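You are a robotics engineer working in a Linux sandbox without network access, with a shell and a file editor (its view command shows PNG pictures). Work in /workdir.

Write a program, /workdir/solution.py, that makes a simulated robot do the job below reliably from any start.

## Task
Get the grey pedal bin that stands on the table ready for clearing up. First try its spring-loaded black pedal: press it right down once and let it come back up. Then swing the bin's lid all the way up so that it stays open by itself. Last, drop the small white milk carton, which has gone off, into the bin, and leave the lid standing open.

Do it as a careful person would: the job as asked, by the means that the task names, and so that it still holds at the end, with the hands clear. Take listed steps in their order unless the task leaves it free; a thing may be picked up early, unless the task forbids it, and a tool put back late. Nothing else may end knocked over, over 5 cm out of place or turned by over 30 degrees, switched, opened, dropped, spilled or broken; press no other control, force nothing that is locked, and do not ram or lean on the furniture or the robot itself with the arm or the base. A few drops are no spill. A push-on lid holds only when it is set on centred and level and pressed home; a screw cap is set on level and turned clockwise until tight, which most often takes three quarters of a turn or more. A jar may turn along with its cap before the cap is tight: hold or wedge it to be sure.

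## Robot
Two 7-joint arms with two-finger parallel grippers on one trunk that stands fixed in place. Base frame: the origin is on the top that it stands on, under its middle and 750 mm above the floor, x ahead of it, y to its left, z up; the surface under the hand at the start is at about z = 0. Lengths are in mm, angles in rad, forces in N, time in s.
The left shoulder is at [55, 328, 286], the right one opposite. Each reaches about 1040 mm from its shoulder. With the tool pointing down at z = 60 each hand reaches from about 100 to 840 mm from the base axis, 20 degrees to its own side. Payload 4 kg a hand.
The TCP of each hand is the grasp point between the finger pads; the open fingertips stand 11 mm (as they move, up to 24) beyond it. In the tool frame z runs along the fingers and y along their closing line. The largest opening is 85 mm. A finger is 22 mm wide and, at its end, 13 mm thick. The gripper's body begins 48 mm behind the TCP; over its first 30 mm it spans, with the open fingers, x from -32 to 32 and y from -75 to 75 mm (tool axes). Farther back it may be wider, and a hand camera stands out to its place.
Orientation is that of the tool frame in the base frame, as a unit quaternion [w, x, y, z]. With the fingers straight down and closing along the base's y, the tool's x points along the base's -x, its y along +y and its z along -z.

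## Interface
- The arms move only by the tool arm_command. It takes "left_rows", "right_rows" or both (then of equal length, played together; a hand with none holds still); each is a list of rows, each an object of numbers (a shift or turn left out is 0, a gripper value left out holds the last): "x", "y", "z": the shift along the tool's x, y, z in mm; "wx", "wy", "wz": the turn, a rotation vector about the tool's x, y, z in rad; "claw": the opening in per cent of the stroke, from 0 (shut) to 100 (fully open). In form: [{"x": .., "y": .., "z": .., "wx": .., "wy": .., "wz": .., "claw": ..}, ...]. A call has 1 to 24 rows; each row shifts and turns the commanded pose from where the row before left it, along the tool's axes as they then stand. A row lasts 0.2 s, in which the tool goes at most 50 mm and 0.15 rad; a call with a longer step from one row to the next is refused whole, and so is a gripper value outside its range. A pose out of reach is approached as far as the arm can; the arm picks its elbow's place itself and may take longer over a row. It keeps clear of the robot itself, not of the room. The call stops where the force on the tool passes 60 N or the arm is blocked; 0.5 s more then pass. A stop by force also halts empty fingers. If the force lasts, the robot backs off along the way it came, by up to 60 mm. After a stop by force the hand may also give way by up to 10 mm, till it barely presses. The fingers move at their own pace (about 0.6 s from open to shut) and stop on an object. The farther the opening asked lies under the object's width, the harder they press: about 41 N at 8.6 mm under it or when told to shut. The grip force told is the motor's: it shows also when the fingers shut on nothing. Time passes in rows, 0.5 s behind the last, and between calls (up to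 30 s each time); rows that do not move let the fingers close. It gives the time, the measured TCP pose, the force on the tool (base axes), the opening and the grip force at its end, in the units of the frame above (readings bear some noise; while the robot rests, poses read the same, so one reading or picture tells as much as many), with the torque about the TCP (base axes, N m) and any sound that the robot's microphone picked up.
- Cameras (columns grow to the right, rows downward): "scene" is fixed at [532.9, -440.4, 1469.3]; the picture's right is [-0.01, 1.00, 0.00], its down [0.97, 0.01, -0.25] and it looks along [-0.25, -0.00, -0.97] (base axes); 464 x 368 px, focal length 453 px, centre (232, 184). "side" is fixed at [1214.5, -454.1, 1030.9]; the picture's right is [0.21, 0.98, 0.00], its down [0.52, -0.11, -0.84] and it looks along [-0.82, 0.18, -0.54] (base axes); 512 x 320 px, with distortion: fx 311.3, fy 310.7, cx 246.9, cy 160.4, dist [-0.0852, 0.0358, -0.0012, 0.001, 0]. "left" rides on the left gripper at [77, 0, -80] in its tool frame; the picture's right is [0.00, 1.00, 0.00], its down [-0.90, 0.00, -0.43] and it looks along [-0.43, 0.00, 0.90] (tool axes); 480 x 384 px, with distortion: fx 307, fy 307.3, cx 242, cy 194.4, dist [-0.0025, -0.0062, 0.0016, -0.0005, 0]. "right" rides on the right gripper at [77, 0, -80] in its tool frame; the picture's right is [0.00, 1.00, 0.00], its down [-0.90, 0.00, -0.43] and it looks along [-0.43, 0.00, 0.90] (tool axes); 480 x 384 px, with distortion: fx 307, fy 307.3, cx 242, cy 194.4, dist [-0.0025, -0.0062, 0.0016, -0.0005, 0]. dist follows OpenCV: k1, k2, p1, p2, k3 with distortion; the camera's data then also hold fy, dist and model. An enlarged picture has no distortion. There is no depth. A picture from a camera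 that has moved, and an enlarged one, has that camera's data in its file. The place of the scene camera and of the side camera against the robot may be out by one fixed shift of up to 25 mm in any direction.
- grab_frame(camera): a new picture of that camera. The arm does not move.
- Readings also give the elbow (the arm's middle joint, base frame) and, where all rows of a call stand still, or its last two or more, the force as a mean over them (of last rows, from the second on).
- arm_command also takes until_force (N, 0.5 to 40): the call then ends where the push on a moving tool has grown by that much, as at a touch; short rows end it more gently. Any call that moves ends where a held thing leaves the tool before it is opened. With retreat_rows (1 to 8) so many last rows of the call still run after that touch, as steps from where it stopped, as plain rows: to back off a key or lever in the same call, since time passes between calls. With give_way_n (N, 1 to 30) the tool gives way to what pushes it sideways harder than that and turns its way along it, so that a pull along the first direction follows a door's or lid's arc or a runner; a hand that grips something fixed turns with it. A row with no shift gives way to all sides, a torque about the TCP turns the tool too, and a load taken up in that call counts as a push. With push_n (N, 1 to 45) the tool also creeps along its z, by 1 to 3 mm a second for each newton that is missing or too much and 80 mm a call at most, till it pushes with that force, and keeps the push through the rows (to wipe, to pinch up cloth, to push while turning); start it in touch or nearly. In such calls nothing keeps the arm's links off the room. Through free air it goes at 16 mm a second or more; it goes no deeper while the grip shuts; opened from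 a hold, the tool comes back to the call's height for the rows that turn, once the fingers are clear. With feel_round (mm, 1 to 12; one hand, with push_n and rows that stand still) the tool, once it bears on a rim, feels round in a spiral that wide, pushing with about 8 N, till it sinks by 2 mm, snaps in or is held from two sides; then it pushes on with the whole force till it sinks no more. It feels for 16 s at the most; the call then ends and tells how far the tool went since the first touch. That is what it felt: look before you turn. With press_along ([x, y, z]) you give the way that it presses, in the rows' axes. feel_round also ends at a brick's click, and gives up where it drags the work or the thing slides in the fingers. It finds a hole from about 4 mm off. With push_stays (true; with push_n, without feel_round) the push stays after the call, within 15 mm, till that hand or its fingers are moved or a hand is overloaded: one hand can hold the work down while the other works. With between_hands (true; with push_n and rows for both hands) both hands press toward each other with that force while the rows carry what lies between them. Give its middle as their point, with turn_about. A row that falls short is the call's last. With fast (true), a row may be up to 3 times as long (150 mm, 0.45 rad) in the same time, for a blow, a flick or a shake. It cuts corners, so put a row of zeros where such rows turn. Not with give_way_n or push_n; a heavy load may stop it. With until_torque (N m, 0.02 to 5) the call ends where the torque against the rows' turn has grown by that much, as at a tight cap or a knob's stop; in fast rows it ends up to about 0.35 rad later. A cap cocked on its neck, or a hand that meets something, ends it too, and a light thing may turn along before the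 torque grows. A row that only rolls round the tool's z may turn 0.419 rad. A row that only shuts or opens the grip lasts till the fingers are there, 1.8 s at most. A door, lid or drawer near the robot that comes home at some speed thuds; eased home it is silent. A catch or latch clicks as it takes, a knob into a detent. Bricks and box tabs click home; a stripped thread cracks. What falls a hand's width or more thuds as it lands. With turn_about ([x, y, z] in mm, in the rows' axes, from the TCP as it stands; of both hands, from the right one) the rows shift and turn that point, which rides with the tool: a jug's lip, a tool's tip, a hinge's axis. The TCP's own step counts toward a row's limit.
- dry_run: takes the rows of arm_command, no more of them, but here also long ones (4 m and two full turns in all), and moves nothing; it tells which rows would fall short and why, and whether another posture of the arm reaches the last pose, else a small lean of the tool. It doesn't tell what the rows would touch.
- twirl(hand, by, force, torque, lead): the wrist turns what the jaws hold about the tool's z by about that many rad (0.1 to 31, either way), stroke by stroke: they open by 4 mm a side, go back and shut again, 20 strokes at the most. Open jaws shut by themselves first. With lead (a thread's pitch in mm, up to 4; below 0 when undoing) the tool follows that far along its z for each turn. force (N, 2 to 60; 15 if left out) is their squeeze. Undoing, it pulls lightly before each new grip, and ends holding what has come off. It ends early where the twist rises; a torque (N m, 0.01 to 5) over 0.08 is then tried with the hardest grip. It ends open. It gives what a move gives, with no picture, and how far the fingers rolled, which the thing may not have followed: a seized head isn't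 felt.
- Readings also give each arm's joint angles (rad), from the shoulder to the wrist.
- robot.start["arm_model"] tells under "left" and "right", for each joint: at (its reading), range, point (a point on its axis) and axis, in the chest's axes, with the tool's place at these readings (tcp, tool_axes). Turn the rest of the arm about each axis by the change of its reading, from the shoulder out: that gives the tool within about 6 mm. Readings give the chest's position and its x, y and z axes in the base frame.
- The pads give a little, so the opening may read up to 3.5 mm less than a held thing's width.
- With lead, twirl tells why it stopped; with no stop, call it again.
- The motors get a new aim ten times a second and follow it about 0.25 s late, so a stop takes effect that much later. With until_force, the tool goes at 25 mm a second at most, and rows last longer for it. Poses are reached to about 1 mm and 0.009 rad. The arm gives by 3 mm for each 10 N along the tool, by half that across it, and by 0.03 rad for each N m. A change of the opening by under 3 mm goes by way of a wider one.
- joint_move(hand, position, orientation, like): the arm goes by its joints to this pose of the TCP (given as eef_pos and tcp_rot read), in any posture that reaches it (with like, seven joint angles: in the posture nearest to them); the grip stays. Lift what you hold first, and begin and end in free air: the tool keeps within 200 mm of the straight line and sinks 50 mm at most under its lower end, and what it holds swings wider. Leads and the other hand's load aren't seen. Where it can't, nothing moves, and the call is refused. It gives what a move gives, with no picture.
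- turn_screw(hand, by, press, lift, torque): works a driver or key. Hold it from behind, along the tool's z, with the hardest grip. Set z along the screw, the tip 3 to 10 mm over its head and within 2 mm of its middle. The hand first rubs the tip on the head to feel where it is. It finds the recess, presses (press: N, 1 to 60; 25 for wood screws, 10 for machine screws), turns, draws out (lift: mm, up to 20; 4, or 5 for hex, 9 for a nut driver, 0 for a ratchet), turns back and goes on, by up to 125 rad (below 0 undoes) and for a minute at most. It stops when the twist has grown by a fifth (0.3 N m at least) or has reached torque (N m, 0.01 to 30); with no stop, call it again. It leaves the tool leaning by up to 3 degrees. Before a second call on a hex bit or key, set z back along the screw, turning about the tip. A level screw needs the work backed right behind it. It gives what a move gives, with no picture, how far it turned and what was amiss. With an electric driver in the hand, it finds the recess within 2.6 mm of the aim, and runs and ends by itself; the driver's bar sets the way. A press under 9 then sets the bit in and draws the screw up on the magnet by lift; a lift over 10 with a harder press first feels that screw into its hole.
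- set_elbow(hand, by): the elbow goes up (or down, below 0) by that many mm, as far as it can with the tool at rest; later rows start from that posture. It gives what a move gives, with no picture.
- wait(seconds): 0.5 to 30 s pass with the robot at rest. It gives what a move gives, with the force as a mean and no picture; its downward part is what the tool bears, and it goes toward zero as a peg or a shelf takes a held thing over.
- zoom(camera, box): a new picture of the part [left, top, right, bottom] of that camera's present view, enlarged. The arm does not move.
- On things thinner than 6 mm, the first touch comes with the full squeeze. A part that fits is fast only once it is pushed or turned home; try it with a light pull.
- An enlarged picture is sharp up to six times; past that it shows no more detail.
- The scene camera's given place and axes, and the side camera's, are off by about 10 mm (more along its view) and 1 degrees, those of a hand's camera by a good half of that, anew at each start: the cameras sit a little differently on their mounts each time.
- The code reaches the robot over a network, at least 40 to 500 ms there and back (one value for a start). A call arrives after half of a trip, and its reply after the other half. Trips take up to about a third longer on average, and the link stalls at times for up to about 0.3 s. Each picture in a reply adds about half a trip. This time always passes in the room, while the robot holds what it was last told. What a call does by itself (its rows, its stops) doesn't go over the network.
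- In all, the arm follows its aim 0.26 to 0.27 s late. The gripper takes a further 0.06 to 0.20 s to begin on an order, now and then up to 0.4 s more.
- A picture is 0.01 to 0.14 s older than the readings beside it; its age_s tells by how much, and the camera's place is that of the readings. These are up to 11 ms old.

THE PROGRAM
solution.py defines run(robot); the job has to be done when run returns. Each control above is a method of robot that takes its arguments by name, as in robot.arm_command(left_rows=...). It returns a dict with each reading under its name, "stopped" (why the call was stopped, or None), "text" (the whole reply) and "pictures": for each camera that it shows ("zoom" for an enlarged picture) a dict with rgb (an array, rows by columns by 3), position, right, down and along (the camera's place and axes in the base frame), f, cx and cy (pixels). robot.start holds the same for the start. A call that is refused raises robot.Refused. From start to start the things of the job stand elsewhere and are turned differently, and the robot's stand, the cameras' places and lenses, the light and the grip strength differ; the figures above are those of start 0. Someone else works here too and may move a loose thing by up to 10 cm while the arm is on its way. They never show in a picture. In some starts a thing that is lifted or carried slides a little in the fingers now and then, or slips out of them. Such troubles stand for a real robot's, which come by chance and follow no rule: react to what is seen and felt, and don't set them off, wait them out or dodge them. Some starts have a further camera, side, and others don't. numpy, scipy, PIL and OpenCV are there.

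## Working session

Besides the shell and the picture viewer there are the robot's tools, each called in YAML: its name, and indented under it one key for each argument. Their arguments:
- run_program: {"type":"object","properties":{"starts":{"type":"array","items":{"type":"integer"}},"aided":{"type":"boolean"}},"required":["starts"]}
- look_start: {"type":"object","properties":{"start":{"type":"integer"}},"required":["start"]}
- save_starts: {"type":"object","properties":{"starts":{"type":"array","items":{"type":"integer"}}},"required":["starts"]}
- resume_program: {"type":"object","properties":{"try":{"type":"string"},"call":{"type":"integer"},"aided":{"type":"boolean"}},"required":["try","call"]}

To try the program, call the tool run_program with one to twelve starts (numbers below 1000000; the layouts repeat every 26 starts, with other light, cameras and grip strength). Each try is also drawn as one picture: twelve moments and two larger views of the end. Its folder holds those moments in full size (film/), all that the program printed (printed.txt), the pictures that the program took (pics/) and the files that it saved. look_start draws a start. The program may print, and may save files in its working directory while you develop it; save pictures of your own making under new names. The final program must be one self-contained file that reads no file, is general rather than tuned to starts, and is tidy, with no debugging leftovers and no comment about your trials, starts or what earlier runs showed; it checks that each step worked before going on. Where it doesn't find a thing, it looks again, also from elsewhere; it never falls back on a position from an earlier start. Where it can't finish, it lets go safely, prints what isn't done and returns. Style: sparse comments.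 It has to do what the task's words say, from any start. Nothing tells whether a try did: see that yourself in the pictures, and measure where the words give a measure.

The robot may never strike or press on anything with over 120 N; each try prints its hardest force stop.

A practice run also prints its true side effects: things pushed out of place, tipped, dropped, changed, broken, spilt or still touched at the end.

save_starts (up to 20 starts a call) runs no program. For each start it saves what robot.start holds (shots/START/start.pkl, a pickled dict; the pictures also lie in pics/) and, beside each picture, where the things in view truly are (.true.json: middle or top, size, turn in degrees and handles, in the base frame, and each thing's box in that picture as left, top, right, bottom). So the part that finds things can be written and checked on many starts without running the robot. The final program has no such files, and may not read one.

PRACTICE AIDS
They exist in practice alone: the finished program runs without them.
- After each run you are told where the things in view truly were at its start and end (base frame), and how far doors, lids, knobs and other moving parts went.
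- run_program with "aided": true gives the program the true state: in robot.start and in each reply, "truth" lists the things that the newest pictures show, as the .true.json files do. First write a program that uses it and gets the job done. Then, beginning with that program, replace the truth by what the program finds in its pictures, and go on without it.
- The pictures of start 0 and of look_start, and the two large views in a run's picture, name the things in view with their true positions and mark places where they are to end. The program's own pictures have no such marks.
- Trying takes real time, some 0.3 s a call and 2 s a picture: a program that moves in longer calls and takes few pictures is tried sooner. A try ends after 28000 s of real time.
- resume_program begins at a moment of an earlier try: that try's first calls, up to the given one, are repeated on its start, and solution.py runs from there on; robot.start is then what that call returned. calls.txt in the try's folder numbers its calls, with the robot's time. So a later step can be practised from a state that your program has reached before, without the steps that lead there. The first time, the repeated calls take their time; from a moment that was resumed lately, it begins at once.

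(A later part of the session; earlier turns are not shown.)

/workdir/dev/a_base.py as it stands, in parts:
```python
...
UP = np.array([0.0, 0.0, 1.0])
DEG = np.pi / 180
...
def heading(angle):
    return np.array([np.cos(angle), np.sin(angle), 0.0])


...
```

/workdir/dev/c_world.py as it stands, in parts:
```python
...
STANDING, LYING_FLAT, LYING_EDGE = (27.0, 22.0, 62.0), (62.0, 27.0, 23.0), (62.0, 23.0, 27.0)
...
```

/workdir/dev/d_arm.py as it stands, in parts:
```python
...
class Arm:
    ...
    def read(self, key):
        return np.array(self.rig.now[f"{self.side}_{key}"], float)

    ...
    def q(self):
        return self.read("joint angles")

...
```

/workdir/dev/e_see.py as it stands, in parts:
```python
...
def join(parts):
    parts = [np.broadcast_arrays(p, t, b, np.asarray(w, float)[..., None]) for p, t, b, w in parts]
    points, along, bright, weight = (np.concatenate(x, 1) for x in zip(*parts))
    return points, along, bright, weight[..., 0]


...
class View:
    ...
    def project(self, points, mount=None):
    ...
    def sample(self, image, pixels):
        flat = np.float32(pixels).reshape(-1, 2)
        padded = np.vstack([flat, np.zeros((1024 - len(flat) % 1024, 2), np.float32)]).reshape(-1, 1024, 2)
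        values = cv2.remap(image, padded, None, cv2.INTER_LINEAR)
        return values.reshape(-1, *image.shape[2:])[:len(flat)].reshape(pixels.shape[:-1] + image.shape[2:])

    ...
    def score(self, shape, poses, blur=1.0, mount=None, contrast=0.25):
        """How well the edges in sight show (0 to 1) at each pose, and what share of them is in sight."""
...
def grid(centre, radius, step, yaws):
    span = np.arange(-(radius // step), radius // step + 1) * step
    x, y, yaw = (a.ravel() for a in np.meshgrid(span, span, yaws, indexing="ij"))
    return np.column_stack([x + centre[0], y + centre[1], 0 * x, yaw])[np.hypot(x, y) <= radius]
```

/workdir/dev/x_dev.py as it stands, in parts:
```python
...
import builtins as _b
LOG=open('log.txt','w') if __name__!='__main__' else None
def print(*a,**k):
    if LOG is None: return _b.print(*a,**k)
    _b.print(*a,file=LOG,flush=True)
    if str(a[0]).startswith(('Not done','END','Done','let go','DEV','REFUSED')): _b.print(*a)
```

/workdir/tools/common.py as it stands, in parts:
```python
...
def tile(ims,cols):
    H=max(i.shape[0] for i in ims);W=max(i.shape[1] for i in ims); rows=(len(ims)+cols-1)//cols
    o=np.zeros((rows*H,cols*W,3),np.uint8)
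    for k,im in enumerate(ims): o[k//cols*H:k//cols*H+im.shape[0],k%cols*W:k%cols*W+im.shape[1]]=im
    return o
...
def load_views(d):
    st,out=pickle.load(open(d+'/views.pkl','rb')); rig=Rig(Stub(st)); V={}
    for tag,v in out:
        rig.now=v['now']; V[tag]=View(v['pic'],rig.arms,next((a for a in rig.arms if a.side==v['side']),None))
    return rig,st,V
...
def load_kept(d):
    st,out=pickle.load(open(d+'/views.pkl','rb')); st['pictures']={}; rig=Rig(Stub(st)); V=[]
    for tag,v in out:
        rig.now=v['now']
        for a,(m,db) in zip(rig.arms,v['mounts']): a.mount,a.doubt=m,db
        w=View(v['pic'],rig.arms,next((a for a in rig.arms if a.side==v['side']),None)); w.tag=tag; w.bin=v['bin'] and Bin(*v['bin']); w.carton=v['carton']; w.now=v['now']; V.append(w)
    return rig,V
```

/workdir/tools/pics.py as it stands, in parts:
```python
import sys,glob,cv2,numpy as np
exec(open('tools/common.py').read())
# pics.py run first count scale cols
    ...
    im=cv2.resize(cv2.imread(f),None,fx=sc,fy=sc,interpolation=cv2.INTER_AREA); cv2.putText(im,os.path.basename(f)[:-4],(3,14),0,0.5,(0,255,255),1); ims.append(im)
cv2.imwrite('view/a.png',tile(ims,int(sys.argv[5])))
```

run_program:
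  starts: [1,4,7,10,12,16]
  aided: true

```text
start 1: the program ran to its end; ended at 103 s after 49 calls; force stops 0; side effects: bin lid was not taken as far as it goes; picture: runs/021_start1/film.png
truly, at the start (base frame, mm): pedal middle [250.0, -420.0, 39.0], turned to -0.0 degrees (shut 0.0, open 6.0); pedal bin lid middle [250.0, -569.0, 363.0], turned to -0.0 degrees (shut 0.0, open 94.0); milk carton middle [567.0, 8.0, 62.0], turned -170.0 degrees; spool of braid middle [330.0, 300.0, 11.0], turned -98.0 degrees; long wooden rule middle [410.0, 411.0, 2.0], turned 0.0 degrees; pedal bin middle [250.0, -570.0, 173.0], turned -180.0 degrees; sorting tray middle [530.0, 260.0, 18.0], turned -90.0 degrees; magnifying glass middle [320.0, 150.0, 9.0], turned -10.0 degrees; hook rig middle [555.0, -364.0, 0.0]; hook pouch middle [333.0, -131.0, 11.0]; hook rig middle [575.0, -353.0, 0.0]; empty pouch middle [505.0, -168.0, 2.0]
truly, at the end (base frame, mm): pedal middle [250.0, -420.0, 39.0], turned to -0.0 degrees (shut 0.0, open 6.0); pedal bin lid middle [250.0, -569.0, 363.0], turned to -0.0 degrees (shut 0.0, open 94.0); milk carton middle [482.0, -237.0, 27.0], turned 123.0 degrees; tied hook middle [551.0, -199.0, 0.0], turned -66.0 degrees; empty pouch middle [499.0, -150.0, 2.0]; tied hook middle [564.0, -199.0, 0.0], turned -50.0 degrees; hook rig middle [555.0, -364.0, 0.0]; hook rig middle [575.0, -353.0, 0.0]; hook of the near heap middle [482.0, -400.0, 1.0], turned 96.0 degrees; hook of the near heap middle [476.0, -400.0, 1.0], turned 99.0 degrees; hook of the near heap middle [487.0, -404.0, 1.0], turned 116.0 degrees; hook pouch middle [333.0, -131.0, 11.0]; hook of the near heap middle [495.0, -416.0, 2.0], turned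 158.0 degrees; hook of the near heap middle [495.0, -421.0, 3.0], turned -20.0 degrees; hook of the near heap middle [502.0, -419.0, 2.0], turned 94.0 degrees; hook rig middle [611.0, -371.0, 0.0]
truly, parts that move: pedal turns from 0 (shut) to 6 (open) degrees: -0 at the start, -0 to -0 on the way, -0 at the end; pedal bin lid turns from 0 (shut) to 94 (open) degrees: -0 at the start, -0 to -0 on the way, -0 at the end
let go at [ 510.4 -156.3  201.7] 51.7 heard: thud
DEV case 0 [ 510. -156.] [482.0, -237.0, 27.0] 123.0 92
DEV no grasp {'name': 'milk carton', 'centre': [482.0, -237.0, 27.0], 'size': [52.0, 57.0, 124.0], 'yaw': 123.0, 'tilt': 92, 'foot_top_z': [-1.0, 55.0]}
END t 102.8

start 4: the program ran to its end; ended at 285 s after 127 calls; force stops 0; side effects: bin lid was not taken as far as it goes; picture: runs/021_start4/film.png
truly, at the start (base frame, mm): pedal middle [250.0, -420.0, 39.0], turned to -0.0 degrees (shut 0.0, open 6.0); pedal bin lid middle [250.0, -569.0, 363.0], turned to -0.0 degrees (shut 0.0, open 94.0); milk carton middle [507.0, 54.0, 62.0], turned 39.0 degrees; spool of braid middle [330.0, 300.0, 11.0], turned -98.0 degrees; long wooden rule middle [410.0, 411.0, 2.0], turned 0.0 degrees; pedal bin middle [250.0, -570.0, 173.0], turned -180.0 degrees; sorting tray middle [530.0, 260.0, 18.0], turned -90.0 degrees; magnifying glass middle [320.0, 150.0, 9.0], turned -10.0 degrees; hook rig middle [555.0, -364.0, 0.0]; hook pouch middle [333.0, -131.0, 11.0]; hook rig middle [575.0, -353.0, 0.0]; empty pouch middle [505.0, -168.0, 2.0]
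truly, at the end (base frame, mm): pedal middle [250.0, -420.0, 39.0], turned to -0.0 degrees (shut 0.0, open 6.0); pedal bin lid middle [250.0, -569.0, 363.0], turned to -0.0 degrees (shut 0.0, open 94.0); milk carton middle [326.0, -16.0, 32.0], turned -86.0 degrees; foam board middle [320.0, -103.0, 3.0], turned -99.0 degrees; hook pouch middle [326.0, -132.0, 10.0]; magnifying glass middle [320.0, 150.0, 9.0], turned -10.0 degrees; empty pouch middle [505.0, -168.0, 2.0]; spool of braid middle [330.0, 300.0, 11.0], turned -98.0 degrees; sorting tray middle [531.0, 265.0, 18.0], turned -90.0 degrees; long wooden rule middle [410.0, 411.0, 2.0], turned 0.0 degrees
truly, parts that move: pedal turns from 0 (shut) to 6 (open) degrees: -0 at the start, -0 to -0 on the way, -0 at the end; pedal bin lid turns from 0 (shut) to 94 (open) degrees: -0 at the start, -0 to -0 on the way, -0 at the end
let go at [471.7 100.4 330.2] 53.1 heard: thud
DEV case 0 [472. 100.] [464.0, 34.0, 26.0] -26.0 92
let go at [334.4 -90.4 350.8] 108.8 heard: thud
DEV case 1 [334. -90.] [295.0, -121.0, 34.0] 138.0 89
let go at [ 400.6 -362.3  232. ] 170.7 heard: thud
DEV case 2 [ 401. -362.] [377.0, -391.0, 29.0] -160.0 90
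let go at [ 375.1 -144.2  225.9] 229.5 heard: thud
DEV case 3 [ 375. -144.] [326.0, -17.0, 32.0] -86.0 90
DEV no grasp {'name': 'milk carton', 'centre': [326.0, -17.0, 32.0], 'size': [52.0, 57.0, 124.0], 'yaw': -86.0, 'tilt': 90, 'foot_top_z': [6.0, 58.0]}
END t 284.6

start 7: the program ran to its end; ended at 291 s after 127 calls; force stops 0; side effects: bin lid was not taken as far as it goes; picture: runs/021_start7/film.png
truly, at the start (base frame, mm): pedal middle [658.0, 615.0, 39.0], turned to -0.0 degrees (shut 0.0, open 6.0); pedal bin lid middle [552.0, 721.0, 363.0], turned to -0.0 degrees (shut 0.0, open 94.0); milk carton middle [718.0, 211.0, 64.0], turned -78.0 degrees; hook rig middle [430.0, 317.0, 0.0]; hook rig middle [406.0, 285.0, 0.0]; hook rig middle [437.0, 325.0, 0.0]; hook rig middle [475.0, 338.0, 0.0]; hook rig middle [482.0, 360.0, 0.0]; unsorted hook rig middle [302.0, -158.0, 0.0]
truly, at the end (base frame, mm): pedal middle [658.0, 615.0, 39.0], turned to -0.0 degrees (shut 0.0, open 6.0); pedal bin lid middle [552.0, 721.0, 363.0], turned to -0.0 degrees (shut 0.0, open 94.0); milk carton middle [836.0, 376.0, 38.0], turned -172.0 degrees; hook pouch middle [805.0, 353.0, 10.0]; foam board middle [832.0, 341.0, 3.0], turned 126.0 degrees; empty pouch middle [646.0, 260.0, 2.0]; magnifying glass middle [1011.0, 163.0, 9.0], turned -145.0 degrees; unsorted hook rig middle [302.0, -158.0, 0.0]; pedal bin middle [552.0, 721.0, 173.0], turned 45.0 degrees
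truly, parts that move: pedal turns from 0 (shut) to 6 (open) degrees: -0 at the start, -0 to -0 on the way, -0 at the end; pedal bin lid turns from 0 (shut) to 94 (open) degrees: -0 at the start, -0 to -0 on the way, -0 at the end
let go at [717.5 210.8 197.4] 45.9 stopped in row 10 (left hand): the held thing left the tool; the commanded pose is now the measured one
DEV case 0 [718. 211.] [716.0, 216.0, 64.0] -75.0 4
let go at [670.3 547.9 333.1] 104.2 heard: thud
DEV case 1 [670. 548.] [745.0, 494.0, 27.0] -132.0 90
let go at [612.9 443.5 308.2] 158.0 heard: thud
DEV case 2 [613. 444.] [584.0, 479.0, 29.0] -72.0 90
let go at [851.1 341.3 220.5] 223.9 heard: thud
DEV case 3 [851. 341.] [833.0, 375.0, 39.0] -173.0 87
DEV no grasp {'name': 'milk carton', 'centre': [833.0, 375.0, 39.0], 'size': [52.0, 57.0, 124.0], 'yaw': -173.0, 'tilt': 87, 'foot_top_z': [2.0, 75.0]}
END t 290.6

start 10: the program ran to its end; ended at 103 s after 53 calls; force stops 0; side effects: bin lid was not taken as far as it goes; picture: runs/021_start10/film.png
truly, at the start (base frame, mm): pedal middle [250.0, -420.0, 39.0], turned to -0.0 degrees (shut 0.0, open 6.0); pedal bin lid middle [250.0, -569.0, 363.0], turned to -0.0 degrees (shut 0.0, open 94.0); milk carton middle [487.0, -71.0, 63.0], turned -134.0 degrees; spool of braid middle [330.0, 300.0, 11.0], turned -98.0 degrees; long wooden rule middle [410.0, 411.0, 2.0], turned 0.0 degrees; pedal bin middle [250.0, -570.0, 173.0], turned -180.0 degrees; sorting tray middle [530.0, 260.0, 18.0], turned -90.0 degrees; magnifying glass middle [320.0, 150.0, 9.0], turned -10.0 degrees; hook rig middle [555.0, -364.0, 0.0]; hook pouch middle [333.0, -131.0, 11.0]; hook rig middle [575.0, -353.0, 0.0]; empty pouch middle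 [505.0, -169.0, 2.0]
truly, at the end (base frame, mm): pedal middle [250.0, -420.0, 39.0], turned to -0.0 degrees (shut 0.0, open 6.0); pedal bin lid middle [250.0, -569.0, 363.0], turned to -0.0 degrees (shut 0.0, open 94.0); milk carton middle [419.0, 204.0, 33.0], turned -167.0 degrees; magnifying glass middle [320.0, 150.0, 9.0], turned -10.0 degrees; sorting tray middle [535.0, 260.0, 18.0], turned -87.0 degrees; spool of braid middle [330.0, 300.0, 11.0], turned -98.0 degrees; long wooden rule middle [410.0, 411.0, 2.0], turned 0.0 degrees; foam board middle [320.0, -103.0, 3.0], turned -99.0 degrees; hook pouch middle [333.0, -131.0, 11.0]; empty pouch middle [505.0, -169.0, 2.0]
truly, parts that move: pedal turns from 0 (shut) to 6 (open) degrees: -0 at the start, -0 to -0 on the way, -0 at the end; pedal bin lid turns from 0 (shut) to 94 (open) degrees: -0 at the start, -0 to -0 on the way, -0 at the end
let go at [479.6 133.9 336.3] 51.4 heard: thud
DEV case 0 [480. 134.] [420.0, 204.0, 33.0] -167.0 91
DEV no grasp {'name': 'milk carton', 'centre': [420.0, 204.0, 33.0], 'size': [52.0, 57.0, 124.0], 'yaw': -167.0, 'tilt': 91, 'foot_top_z': [-6.0, 71.0]}
END t 102.5

start 12: the program ran to its end; ended at 270 s after 118 calls; force stops 0; side effects: bin lid was not taken as far as it goes; picture: runs/021_start12/film.png
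truly, at the start (base frame, mm): pedal middle [658.0, 615.0, 39.0], turned to -0.0 degrees (shut 0.0, open 6.0); pedal bin lid middle [552.0, 721.0, 363.0], turned to -0.0 degrees (shut 0.0, open 94.0); milk carton middle [650.0, 230.0, 65.0], turned 67.0 degrees; hook rig middle [430.0, 317.0, 0.0]; hook rig middle [406.0, 285.0, 0.0]; hook rig middle [437.0, 325.0, 0.0]; hook rig middle [475.0, 338.0, 0.0]; hook rig middle [482.0, 360.0, 0.0]; unsorted hook rig middle [302.0, -158.0, 0.0]
truly, at the end (base frame, mm): pedal middle [658.0, 615.0, 39.0], turned to -0.0 degrees (shut 0.0, open 6.0); pedal bin lid middle [552.0, 721.0, 363.0], turned to -0.0 degrees (shut 0.0, open 94.0); milk carton middle [948.0, 352.0, 31.0], turned -144.0 degrees; foam board middle [832.0, 341.0, 3.0], turned 126.0 degrees; hook pouch middle [804.0, 351.0, 11.0]; magnifying glass middle [1011.0, 163.0, 9.0], turned -145.0 degrees; empty pouch middle [649.0, 258.0, 2.0]; spool of braid middle [1110.0, 49.0, 11.0], turned 127.0 degrees; unsorted hook rig middle [302.0, -158.0, 0.0]; sorting tray middle [940.0, -64.0, 18.0], turned 135.0 degrees
truly, parts that move: pedal turns from 0 (shut) to 6 (open) degrees: -0 at the start, -0 to -0 on the way, -0 at the end; pedal bin lid turns from 0 (shut) to 94 (open) degrees: -0 at the start, -0 to -0 on the way, -0 at the end
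let go at [481.5 508.9 297.1] 55.3 heard: thud
DEV case 0 [482. 509.] [490.0, 485.0, 63.0] -55.0 4
let go at [687.3 523.2 215.5] 114.8 heard: thud
DEV case 1 [687. 523.] [691.0, 415.0, 26.0] 173.0 87
let go at [691.4 416.1 111.4] 165.8 stopped in row 10 (left hand): the held thing left the tool; the commanded pose is now the measured one
DEV case 2 [691. 416.] [688.0, 417.0, 26.0] 156.0 88
let go at [840.8 337.7 314.7] 238.3 heard: thud
DEV case 3 [841. 338.] [948.0, 352.0, 31.0] -144.0 94
DEV no grasp {'name': 'milk carton', 'centre': [948.0, 352.0, 31.0], 'size': [52.0, 57.0, 124.0], 'yaw': -144.0, 'tilt': 94, 'foot_top_z': [-3.0, 65.0]}
END t 269.6

start 16: the program ran to its end; ended at 151 s after 78 calls; force stops 0; side effects: bin lid was not taken as far as it goes; picture: runs/021_start16/film.png
truly, at the start (base frame, mm): pedal middle [250.0, -420.0, 39.0], turned to -0.0 degrees (shut 0.0, open 6.0); pedal bin lid middle [250.0, -569.0, 363.0], turned to -0.0 degrees (shut 0.0, open 94.0); milk carton middle [479.0, 78.0, 62.0], turned -96.0 degrees; spool of braid middle [330.0, 300.0, 11.0], turned -98.0 degrees; long wooden rule middle [410.0, 411.0, 2.0], turned 0.0 degrees; pedal bin middle [250.0, -570.0, 173.0], turned -180.0 degrees; sorting tray middle [530.0, 260.0, 18.0], turned -90.0 degrees; magnifying glass middle [320.0, 150.0, 9.0], turned -10.0 degrees; hook rig middle [555.0, -364.0, 0.0]; hook pouch middle [333.0, -131.0, 11.0]; hook rig middle [575.0, -353.0, 0.0]; empty pouch middle [505.0, -168.0, 2.0]
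truly, at the end (base frame, mm): pedal middle [250.0, -420.0, 39.0], turned to -0.0 degrees (shut 0.0, open 6.0); pedal bin lid middle [250.0, -569.0, 363.0], turned to -0.0 degrees (shut 0.0, open 94.0); milk carton middle [451.0, -114.0, 27.0], turned -30.0 degrees; empty pouch middle [516.0, -170.0, 2.0]; hook pouch middle [333.0, -131.0, 11.0]; foam board middle [320.0, -103.0, 3.0], turned -99.0 degrees; rubber band middle [678.0, -190.0, 1.0]; rubber band middle [686.0, -165.0, 1.0]; hook rig middle [575.0, -353.0, 0.0]; hook rig middle [555.0, -364.0, 0.0]; magnifying glass middle [320.0, 150.0, 9.0], turned -10.0 degrees; hook rig middle [611.0, -371.0, 0.0]; spool of braid middle [330.0, 300.0, 11.0], turned -98.0 degrees; long wooden rule middle [410.0, 411.0, 2.0], turned 0.0 degrees; sorting tray middle [530.0, 260.0, 18.0], turned -90.0 degrees
truly, parts that move: pedal turns from 0 (shut) to 6 (open) degrees: -0 at the start, -0 to -0 on the way, -0 at the end; pedal bin lid turns from 0 (shut) to 94 (open) degrees: -0 at the start, -0 to -0 on the way, -0 at the end
let go at [516.5 129.  416.9] 54.5 heard: thud
DEV case 0 [516. 129.] [468.0, 105.0, 48.0] -110.0 121
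let go at [ 482.8 -217.9  237.7] 104.0 heard: thud
stopped (right hand): the held thing left the tool; the commanded pose is now the measured one
DEV case 1 [ 483. -218.] [452.0, -113.0, 27.0] -82.0 89
DEV no grasp {'name': 'milk carton', 'centre': [452.0, -113.0, 27.0], 'size': [52.0, 57.0, 124.0], 'yaw': -82.0, 'tilt': 89, 'foot_top_z': [-1.0, 54.0]}
END t 151.0
```

```bash
cd /workdir; for s in 1 4 7 10 12 16; do echo == $s; grep "^down\|^gripped\|^DEV case\|^pregrasp\|begin" runs/021_start$s/log.txt | sed 's/ q \[[^]]*\]//' | cut -c1-170 | sed -n '/DEV case/,$p' | grep -v begin; done
```

```text
== 1
DEV case 0 [ 510. -156.] [482.0, -237.0, 27.0] 123.0 92
pregrasp [0. 0. 0. 0.] [[1. 1.]] -0.007881313585771507 0.0007594800179767033 0
down t 92.2 p [483.0, -237.3, 62.4] F [-0.6, -0.1, 1.1] w 85.2 stop stopped in row 19 (right hand): the force on the tool changed by as much as was asked; the commanded p
pregrasp [0. 0. 0. 0.] [[1. 1.]] -0.002005469718233795 -0.0007912375831853449 0
down t 100.9 p [482.1, -237.6, 62.1] F [-0.3, -0.7, 0.7] w 85.2 stop stopped in row 19 (right hand): the force on the tool changed by as much as was asked; the commanded 
== 4
DEV case 0 [472. 100.] [464.0, 34.0, 26.0] -26.0 92
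pregrasp [0. 0. 0. 0.] [[1. 1.]] -4.293703240240998e-08 -0.00018585068936460922 2
down t 99.5 p [464.9, 34.2, 24.0] F [0.1, 0.4, -0.2] w 85.2 stop None | 
gripped t 101.5 p [465.1, 34.4, 25.3] F [-0.6, 0.8, 2.4] w 59.6 stop None | 
DEV case 1 [334. -90.] [295.0, -121.0, 34.0] 138.0 89
pregrasp [0. 0. 0. 0.] [[1. 1.]] -14.271242986475272 -0.42833771442461327 0
down t 159.3 p [294.9, -122.3, 32.2] F [0.1, 0.7, -0.2] w 85.2 stop None | 
gripped t 161.2 p [295.0, -121.3, 33.2] F [1.3, -0.9, 1.8] w 60.8 stop None | 
DEV case 2 [ 401. -362.] [377.0, -391.0, 29.0] -160.0 90
pregrasp [0. 0. 0. 0.] [[1. 1.]] -2.124484485053653 0.005980958577416496 2
down t 220.3 p [377.7, -391.2, 27.1] F [-0.2, 0.2, 0.2] w 85.2 stop None | 
gripped t 222.3 p [377.6, -391.4, 27.4] F [-0.2, -0.3, 0.5] w 51.9 stop None | 
DEV case 3 [ 375. -144.] [326.0, -17.0, 32.0] -86.0 90
pregrasp [0. 0. 0. 0.] [[1. 1.]] 0.423072362851821 0.005979078123890738 0
down t 273.1 p [325.6, -16.4, 64.1] F [0.4, 0.3, 1.4] w 85.3 stop stopped in row 20 (right hand): the force on the tool changed by as much as was asked; the commanded pos
pregrasp [0. 0. 0. 0.] [[1. 1.]] -0.008520911713545305 0.012347954703902106 0
down t 282.5 p [326.3, -16.9, 63.7] F [-0.3, -1.1, 1.1] w 85.3 stop stopped in row 20 (right hand): the force on the tool changed by as much as was asked; the commanded p
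== 7
DEV case 0 [718. 211.] [716.0, 216.0, 64.0] -75.0 4
pregrasp [0. 0. 0. 0.] [[1. 1.]] 2.961538083822399 -2.456449116617792e-07 0
down t 94.5 p [715.4, 216.0, 101.4] F [0.1, -0.2, 0.3] w 85.4 stop None | 
gripped t 96.4 p [716.0, 216.2, 102.5] F [0.0, 0.3, 2.1] w 57.4 stop None | 
DEV case 1 [670. 548.] [745.0, 494.0, 27.0] -132.0 90
pregrasp [0. 0. 0. 0.] [[1. 1.]] 6.5349977503889916 0.006003743106949267 2
down t 147.2 p [744.2, 493.2, 24.8] F [0.2, -0.2, -1.0] w 84.8 stop None | 
gripped t 149.3 p [744.2, 493.9, 25.1] F [0.2, 2.4, 1.7] w 58.2 stop None | 
DEV case 2 [613. 444.] [584.0, 479.0, 29.0] -72.0 90
pregrasp [0. 0. 0. 0.] [[1. 1.]] 0.0008150657641734406 -0.005963317236272401 2
down t 211.3 p [584.0, 479.1, 27.1] F [0.8, 0.1, 0.6] w 85.2 stop None | 
gripped t 213.2 p [584.2, 479.3, 27.5] F [0.0, 0.1, -0.1] w 52.2 stop None | 
DEV case 3 [851. 341.] [833.0, 375.0, 39.0] -173.0 87
pregrasp [0. 0. 0. 0.] [[1. 1.]] 0.0006726867731538406 14.08939761037359 2
down t 271.0 p [832.7, 374.8, 44.1] F [-0.5, 0.5, -0.5] w 85.6 stop None | 
gripped t 272.7 p [832.6, 374.5, 45.3] F [-0.2, 0.0, 0.0] w 69.7 stop None | 
pregrasp [0. 0. 0. 0.] [[1. 1.]] -4.037380385156324 14.992175657766047 2
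down t 284.9 p [833.4, 374.5, 46.4] F [0.6, 0.1, 0.3] w 85.1 stop None | 
gripped t 286.8 p [832.7, 374.7, 46.8] F [-0.4, 0.9, 0.9] w 69.3 stop None | 
== 10
DEV case 0 [480. 134.] [420.0, 204.0, 33.0] -167.0 91
pregrasp [0. 0. 0. 0.] [[1. 1.]] 9.752242621296508 -0.00013788561605092612 0
down t 90.7 p [419.9, 201.8, 43.8] F [-0.6, 0.6, 0.2] w 85.3 stop stopped in row 24 (right hand): the force on the tool changed by as much as was asked; the commanded pos
pregrasp [0. 0. 0. 0.] [[1. 1.]] 9.55954764180086 1.0987617613135614e-09 0
down t 100.2 p [421.3, 201.9, 42.3] F [0.2, 0.3, 0.6] w 85.3 stop stopped in row 24 (right hand): the force on the tool changed by as much as was asked; the commanded pos
== 12
DEV case 0 [482. 509.] [490.0, 485.0, 63.0] -55.0 4
pregrasp [0. 0. 0. 0.] [[1. 1.]] -0.40686852010647423 -0.001012716691419321 0
down t 102.0 p [491.2, 485.4, 100.5] F [0.6, 0.2, 0.2] w 85.1 stop None | 
gripped t 104.1 p [490.9, 485.3, 100.7] F [-0.1, -0.1, -0.3] w 57.4 stop None | 
DEV case 1 [687. 523.] [691.0, 415.0, 26.0] 173.0 87
pregrasp [0. 0. 0. 0.] [[1. 1.]] 0.0031242879380526745 6.824959292279907e-08 0
down t 161.0 p [690.0, 415.9, 24.4] F [0.4, 0.1, 0.0] w 85.3 stop None | 
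gripped t 163.1 p [691.6, 416.1, 26.6] F [-0.5, 1.2, 3.0] w 61.0 stop None | 
DEV case 2 [691. 416.] [688.0, 417.0, 26.0] 156.0 88
pregrasp [0. 0. 0. 0.] [[1. 1.]] 2.22721564510562e-07 -0.00087882401975201 0
down t 224.5 p [687.8, 417.1, 24.8] F [0.7, -0.5, -0.6] w 85.3 stop None | 
gripped t 226.5 p [688.1, 417.1, 26.3] F [-0.8, -0.3, 2.4] w 60.4 stop None | 
DEV case 3 [841. 338.] [948.0, 352.0, 31.0] -144.0 94
== 16
DEV case 0 [516. 129.] [468.0, 105.0, 48.0] -110.0 121
pregrasp [0. 0. 0. 0.] [[1. 1.]] 0.000852832684148259 -0.07708146696059287 2
down t 96.2 p [468.7, 104.5, 99.0] F [-0.2, 0.5, -0.1] w 85.2 stop None | 
gripped t 98.0 p [468.6, 104.5, 99.4] F [0.4, -0.1, 1.1] w 51.9 stop None | 
DEV case 1 [ 483. -218.] [452.0, -113.0, 27.0] -82.0 89
pregrasp [0. 0. 0. 0.] [[1. 1.]] 0.11016548395105313 2.11186962739079e-06 0
down t 141.5 p [452.6, -114.2, 64.1] F [-1.0, -0.2, 2.7] w 85.2 stop stopped in row 19 (right hand): the force on the tool changed by as much as was asked; the commanded 
pregrasp [0. 0. 0. 0.] [[1. 1.]] 4.484366233355927e-06 -1.3266204579383957e-06 0
down t 149.3 p [451.8, -113.4, 64.1] F [-1.2, 0.0, 3.2] w 85.1 stop stopped in row 18 (right hand): the force on the tool changed by as much as was asked; the commanded p
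```

```bash
cd /workdir; cat > tools/cases.py <<'EOF'
exec(open('tools/common.py').read())
def cases(pat):
    out=[]
    for run in sorted(glob.glob('runs/'+pat)):
        if not os.path.exists(run+'/views.pkl'): continue
        rig,V=load_kept(run); _,raw=pickle.load(open(run+'/views.pkl','rb')); C={}
        for v,(tag,r) in zip(V,raw):
            if 'case' in r:
                n,t,at=r['case']; c=C.setdefault(n,dict(name='%s.%d'%(run.split('start')[1],n),t=t,at=at,wide=[],near=[],fixed=[],bin=v.bin))
                c[tag if tag in('wide','near') else 'fixed'].append(v)
        out+=list(C.values())
    return out
if __name__=='__main__' and sys.argv[0].endswith('cases.py'):
    ims=[]
    for c in cases(sys.argv[1]):
        for v in (c['wide'][:1]+c['near'][:1]):
            p=v.project(np.array(c['t']['centre'])); im=cv2.getRectSubPix(v.picture['rgb'][:,:,::-1].copy(),(200,200),tuple(map(float,p)))
            a=np.array(c['t']['centre'])+np.array([[-60],[60]])*heading((c['t']['yaw']+90)*DEG); q=(v.project(a)-p+100).astype(int); cv2.line(im,tuple(q[0]),tuple(q[1]),(0,0,255),1)
            cv2.putText(im,c['name'],(3,14),0,0.5,(0,255,255),1); ims.append(im)
    cv2.imwrite('view/a.png',tile(ims,8))
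EOF
python tools/cases.py '021*'
```

```text
(no output)
```

View /workdir/view/a.png

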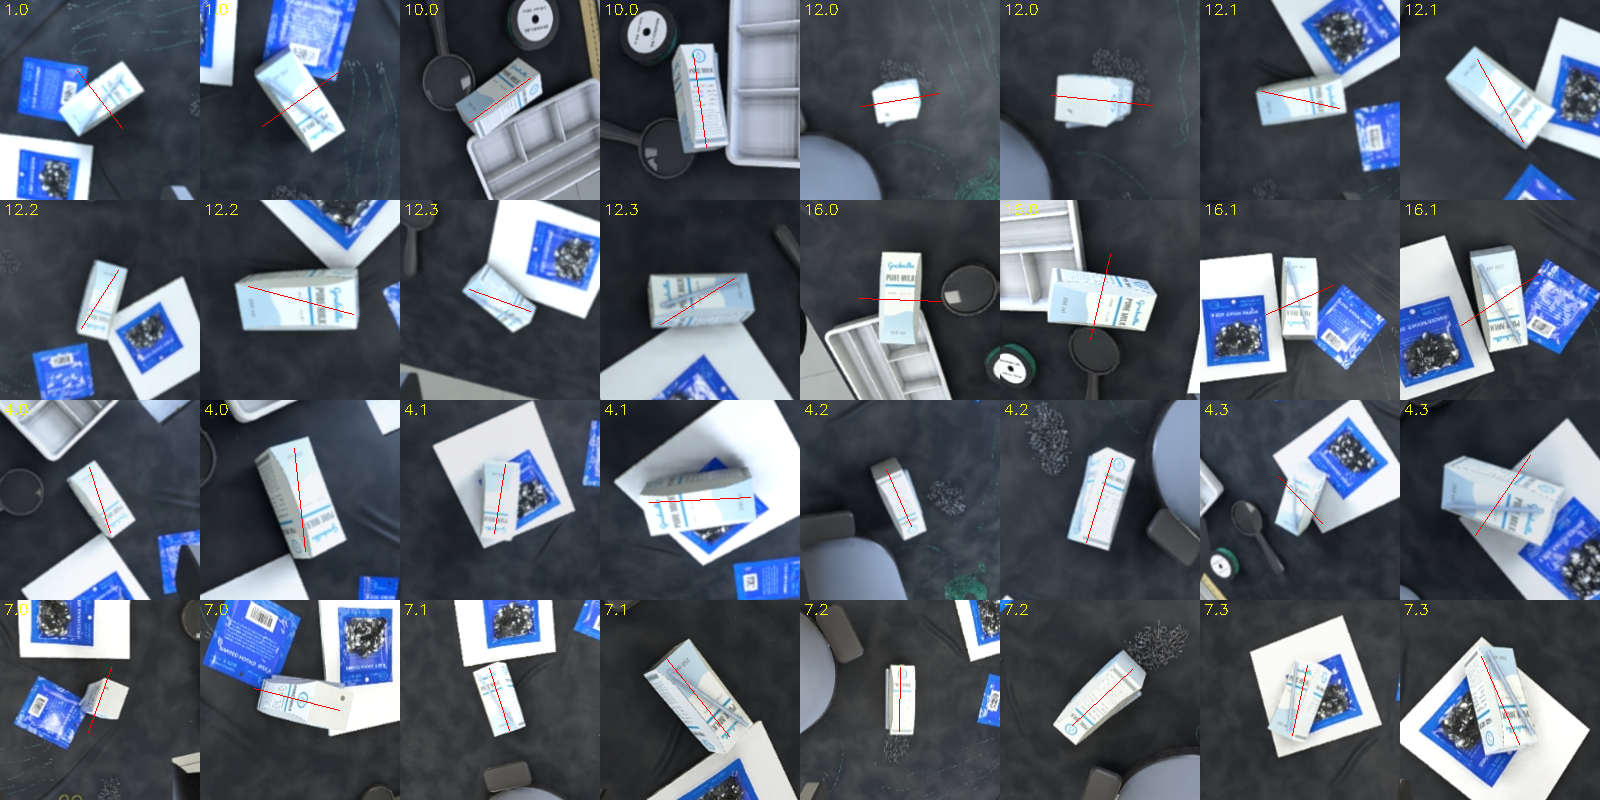

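```bash
cd /workdir; cat > tools/joint.py <<'EOF'
exec(open('tools/cases.py').read())
def joint(views,spots,half,step,yaws):
    top=spots+2*half[2]*UP
    likely=np.ones(len(spots),bool); n=0
    for v in views:
        px=v.project(top); o=v.sample(v.open,px)>0
        likely&=(v.sample(v.white,px)>0.5)|~o; n=n+o
    likely&=n>=min(2,len(views))
    poses=np.column_stack([np.repeat(spots[likely],len(yaws),0),np.tile(yaws,likely.sum())]); tot=0
    if not len(poses): return np.zeros((1,4)),np.zeros(1)
    for v in views:
        blur=0.4*step*v.focal[0]/max(np.linalg.norm(v.eye-spots.mean(0))-50,150)
        s,sh=v.score(partial(carton_edges,half=half,count=3),poses,blur); tot=tot+s*np.minimum(sh+0.2,1)
    return poses,tot/len(views)
for c in cases(sys.argv[1]):
    T=np.array(c['t']['centre']); o=[]
    for key,centre,rad,step in (('wide',c['at'],280,8),('near',T[:2]+[13,-9],110,6)):
        t=time.time(); res=[]
        for half,z in ((STANDING,0),((62,26,25),0),((62,26,25),10)):
            spots=grid(centre,rad,step,[0])[:,:3]+z*UP
            P,S=joint(c[key],spots,half,step,np.arange(0,180,12)*DEG); res.append(np.column_stack([P,S,np.full(len(S),half[2])]))
        r=np.vstack(res); d=np.linalg.norm(r[:,:2]-T[:2],axis=1); k=r[:,4].argmax()
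        o.append('%s n%d best %.2f d %3d h%2d z%2d yaw %3d | near %.2f far %.2f t %.1f'%(key,len(c[key]),r[k,4],d[k],r[k,5],r[k,2],r[k,3]/DEG,r[d<15,4].max(initial=0),r[d>45,4].max(initial=0),time.time()-t))
    print('%5s'%c['name'],c['t']['tilt'],' || '.join(o))
EOF
python tools/joint.py '021*'
```

```text
  1.0 92 wide n3 best 0.84 d   4 h25 z 0 yaw 119 | near 0.84 far 0.40 t 0.6 || near n3 best 0.81 d   3 h25 z 0 yaw 119 | near 0.81 far 0.35 t 0.3
 10.0 91 wide n3 best 0.60 d   4 h25 z 0 yaw  96 | near 0.60 far 0.48 t 2.8 || near n3 best 0.50 d   5 h25 z 0 yaw  96 | near 0.50 far 0.33 t 1.3
 12.0 4 wide n3 best 0.80 d   0 h62 z 0 yaw  36 | near 0.80 far 0.26 t 1.4 || near n3 best 0.79 d   3 h62 z 0 yaw  36 | near 0.79 far 0.11 t 0.2
 12.1 87 wide n3 best 0.67 d   5 h25 z 0 yaw 108 | near 0.67 far 0.42 t 1.5 || near n3 best 0.70 d   3 h25 z 0 yaw 108 | near 0.70 far 0.39 t 0.3
 12.2 88 wide n3 best 0.87 d   4 h25 z10 yaw  84 | near 0.87 far 0.42 t 0.9 || near n3 best 0.78 d   3 h25 z 0 yaw  84 | near 0.78 far 0.34 t 0.4
 12.3 94 wide n3 best 0.75 d   5 h25 z 0 yaw  96 | near 0.75 far 0.49 t 0.8 || near n3 best 0.72 d   3 h25 z 0 yaw  96 | near 0.72 far 0.36 t 0.6
 16.0 121 wide n3 best 0.57 d   0 h25 z10 yaw  72 | near 0.57 far 0.38 t 3.3 || near n3 best 0.43 d   3 h25 z 0 yaw  72 | near 0.43 far 0.29 t 0.8
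 16.1 89 wide n3 best 0.79 d   1 h25 z 0 yaw  72 | near 0.79 far 0.35 t 0.6 || near n3 best 0.74 d   3 h25 z 0 yaw  72 | near 0.74 far 0.29 t 0.4
  4.0 92 wide n3 best 0.82 d   2 h25 z 0 yaw  84 | near 0.82 far 0.41 t 3.6 || near n3 best 0.76 d   3 h25 z 0 yaw  84 | near 0.76 far 0.41 t 0.6
  4.1 89 wide n3 best 0.38 d  97 h25 z10 yaw 168 | near 0.34 far 0.38 t 1.1 || near n3 best 0.36 d   3 h25 z10 yaw  48 | near 0.36 far 0.30 t 1.0
  4.2 90 wide n3 best 0.78 d   3 h25 z 0 yaw 108 | near 0.78 far 0.35 t 1.9 || near n3 best 0.75 d   3 h25 z 0 yaw 108 | near 0.75 far 0.32 t 0.6
  4.3 90 wide n3 best 0.59 d   1 h25 z 0 yaw 119 | near 0.59 far 0.44 t 0.7 || near n3 best 0.55 d   5 h25 z 0 yaw 108 | near 0.55 far 0.27 t 0.7
  7.0 4 wide n3 best 0.62 d   5 h62 z 0 yaw  12 | near 0.62 far 0.39 t 1.5 || near n3 best 0.70 d   7 h62 z 0 yaw  12 | near 0.70 far 0.26 t 0.5
  7.1 90 wide n3 best 0.59 d   3 h25 z 0 yaw 132 | near 0.59 far 0.36 t 2.9 || near n3 best 0.61 d   3 h25 z 0 yaw 144 | near 0.61 far 0.35 t 0.5
  7.2 90 wide n3 best 0.72 d   6 h25 z10 yaw  24 | near 0.72 far 0.36 t 1.4 || near n3 best 0.68 d   3 h25 z 0 yaw  24 | near 0.68 far 0.34 t 0.5
  7.3 87 wide n3 best 0.37 d  98 h25 z 0 yaw  36 | near 0.36 far 0.37 t 1.0 || near n3 best 0.45 d   3 h25 z 0 yaw  84 | near 0.45 far 0.28 t 1.0
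```

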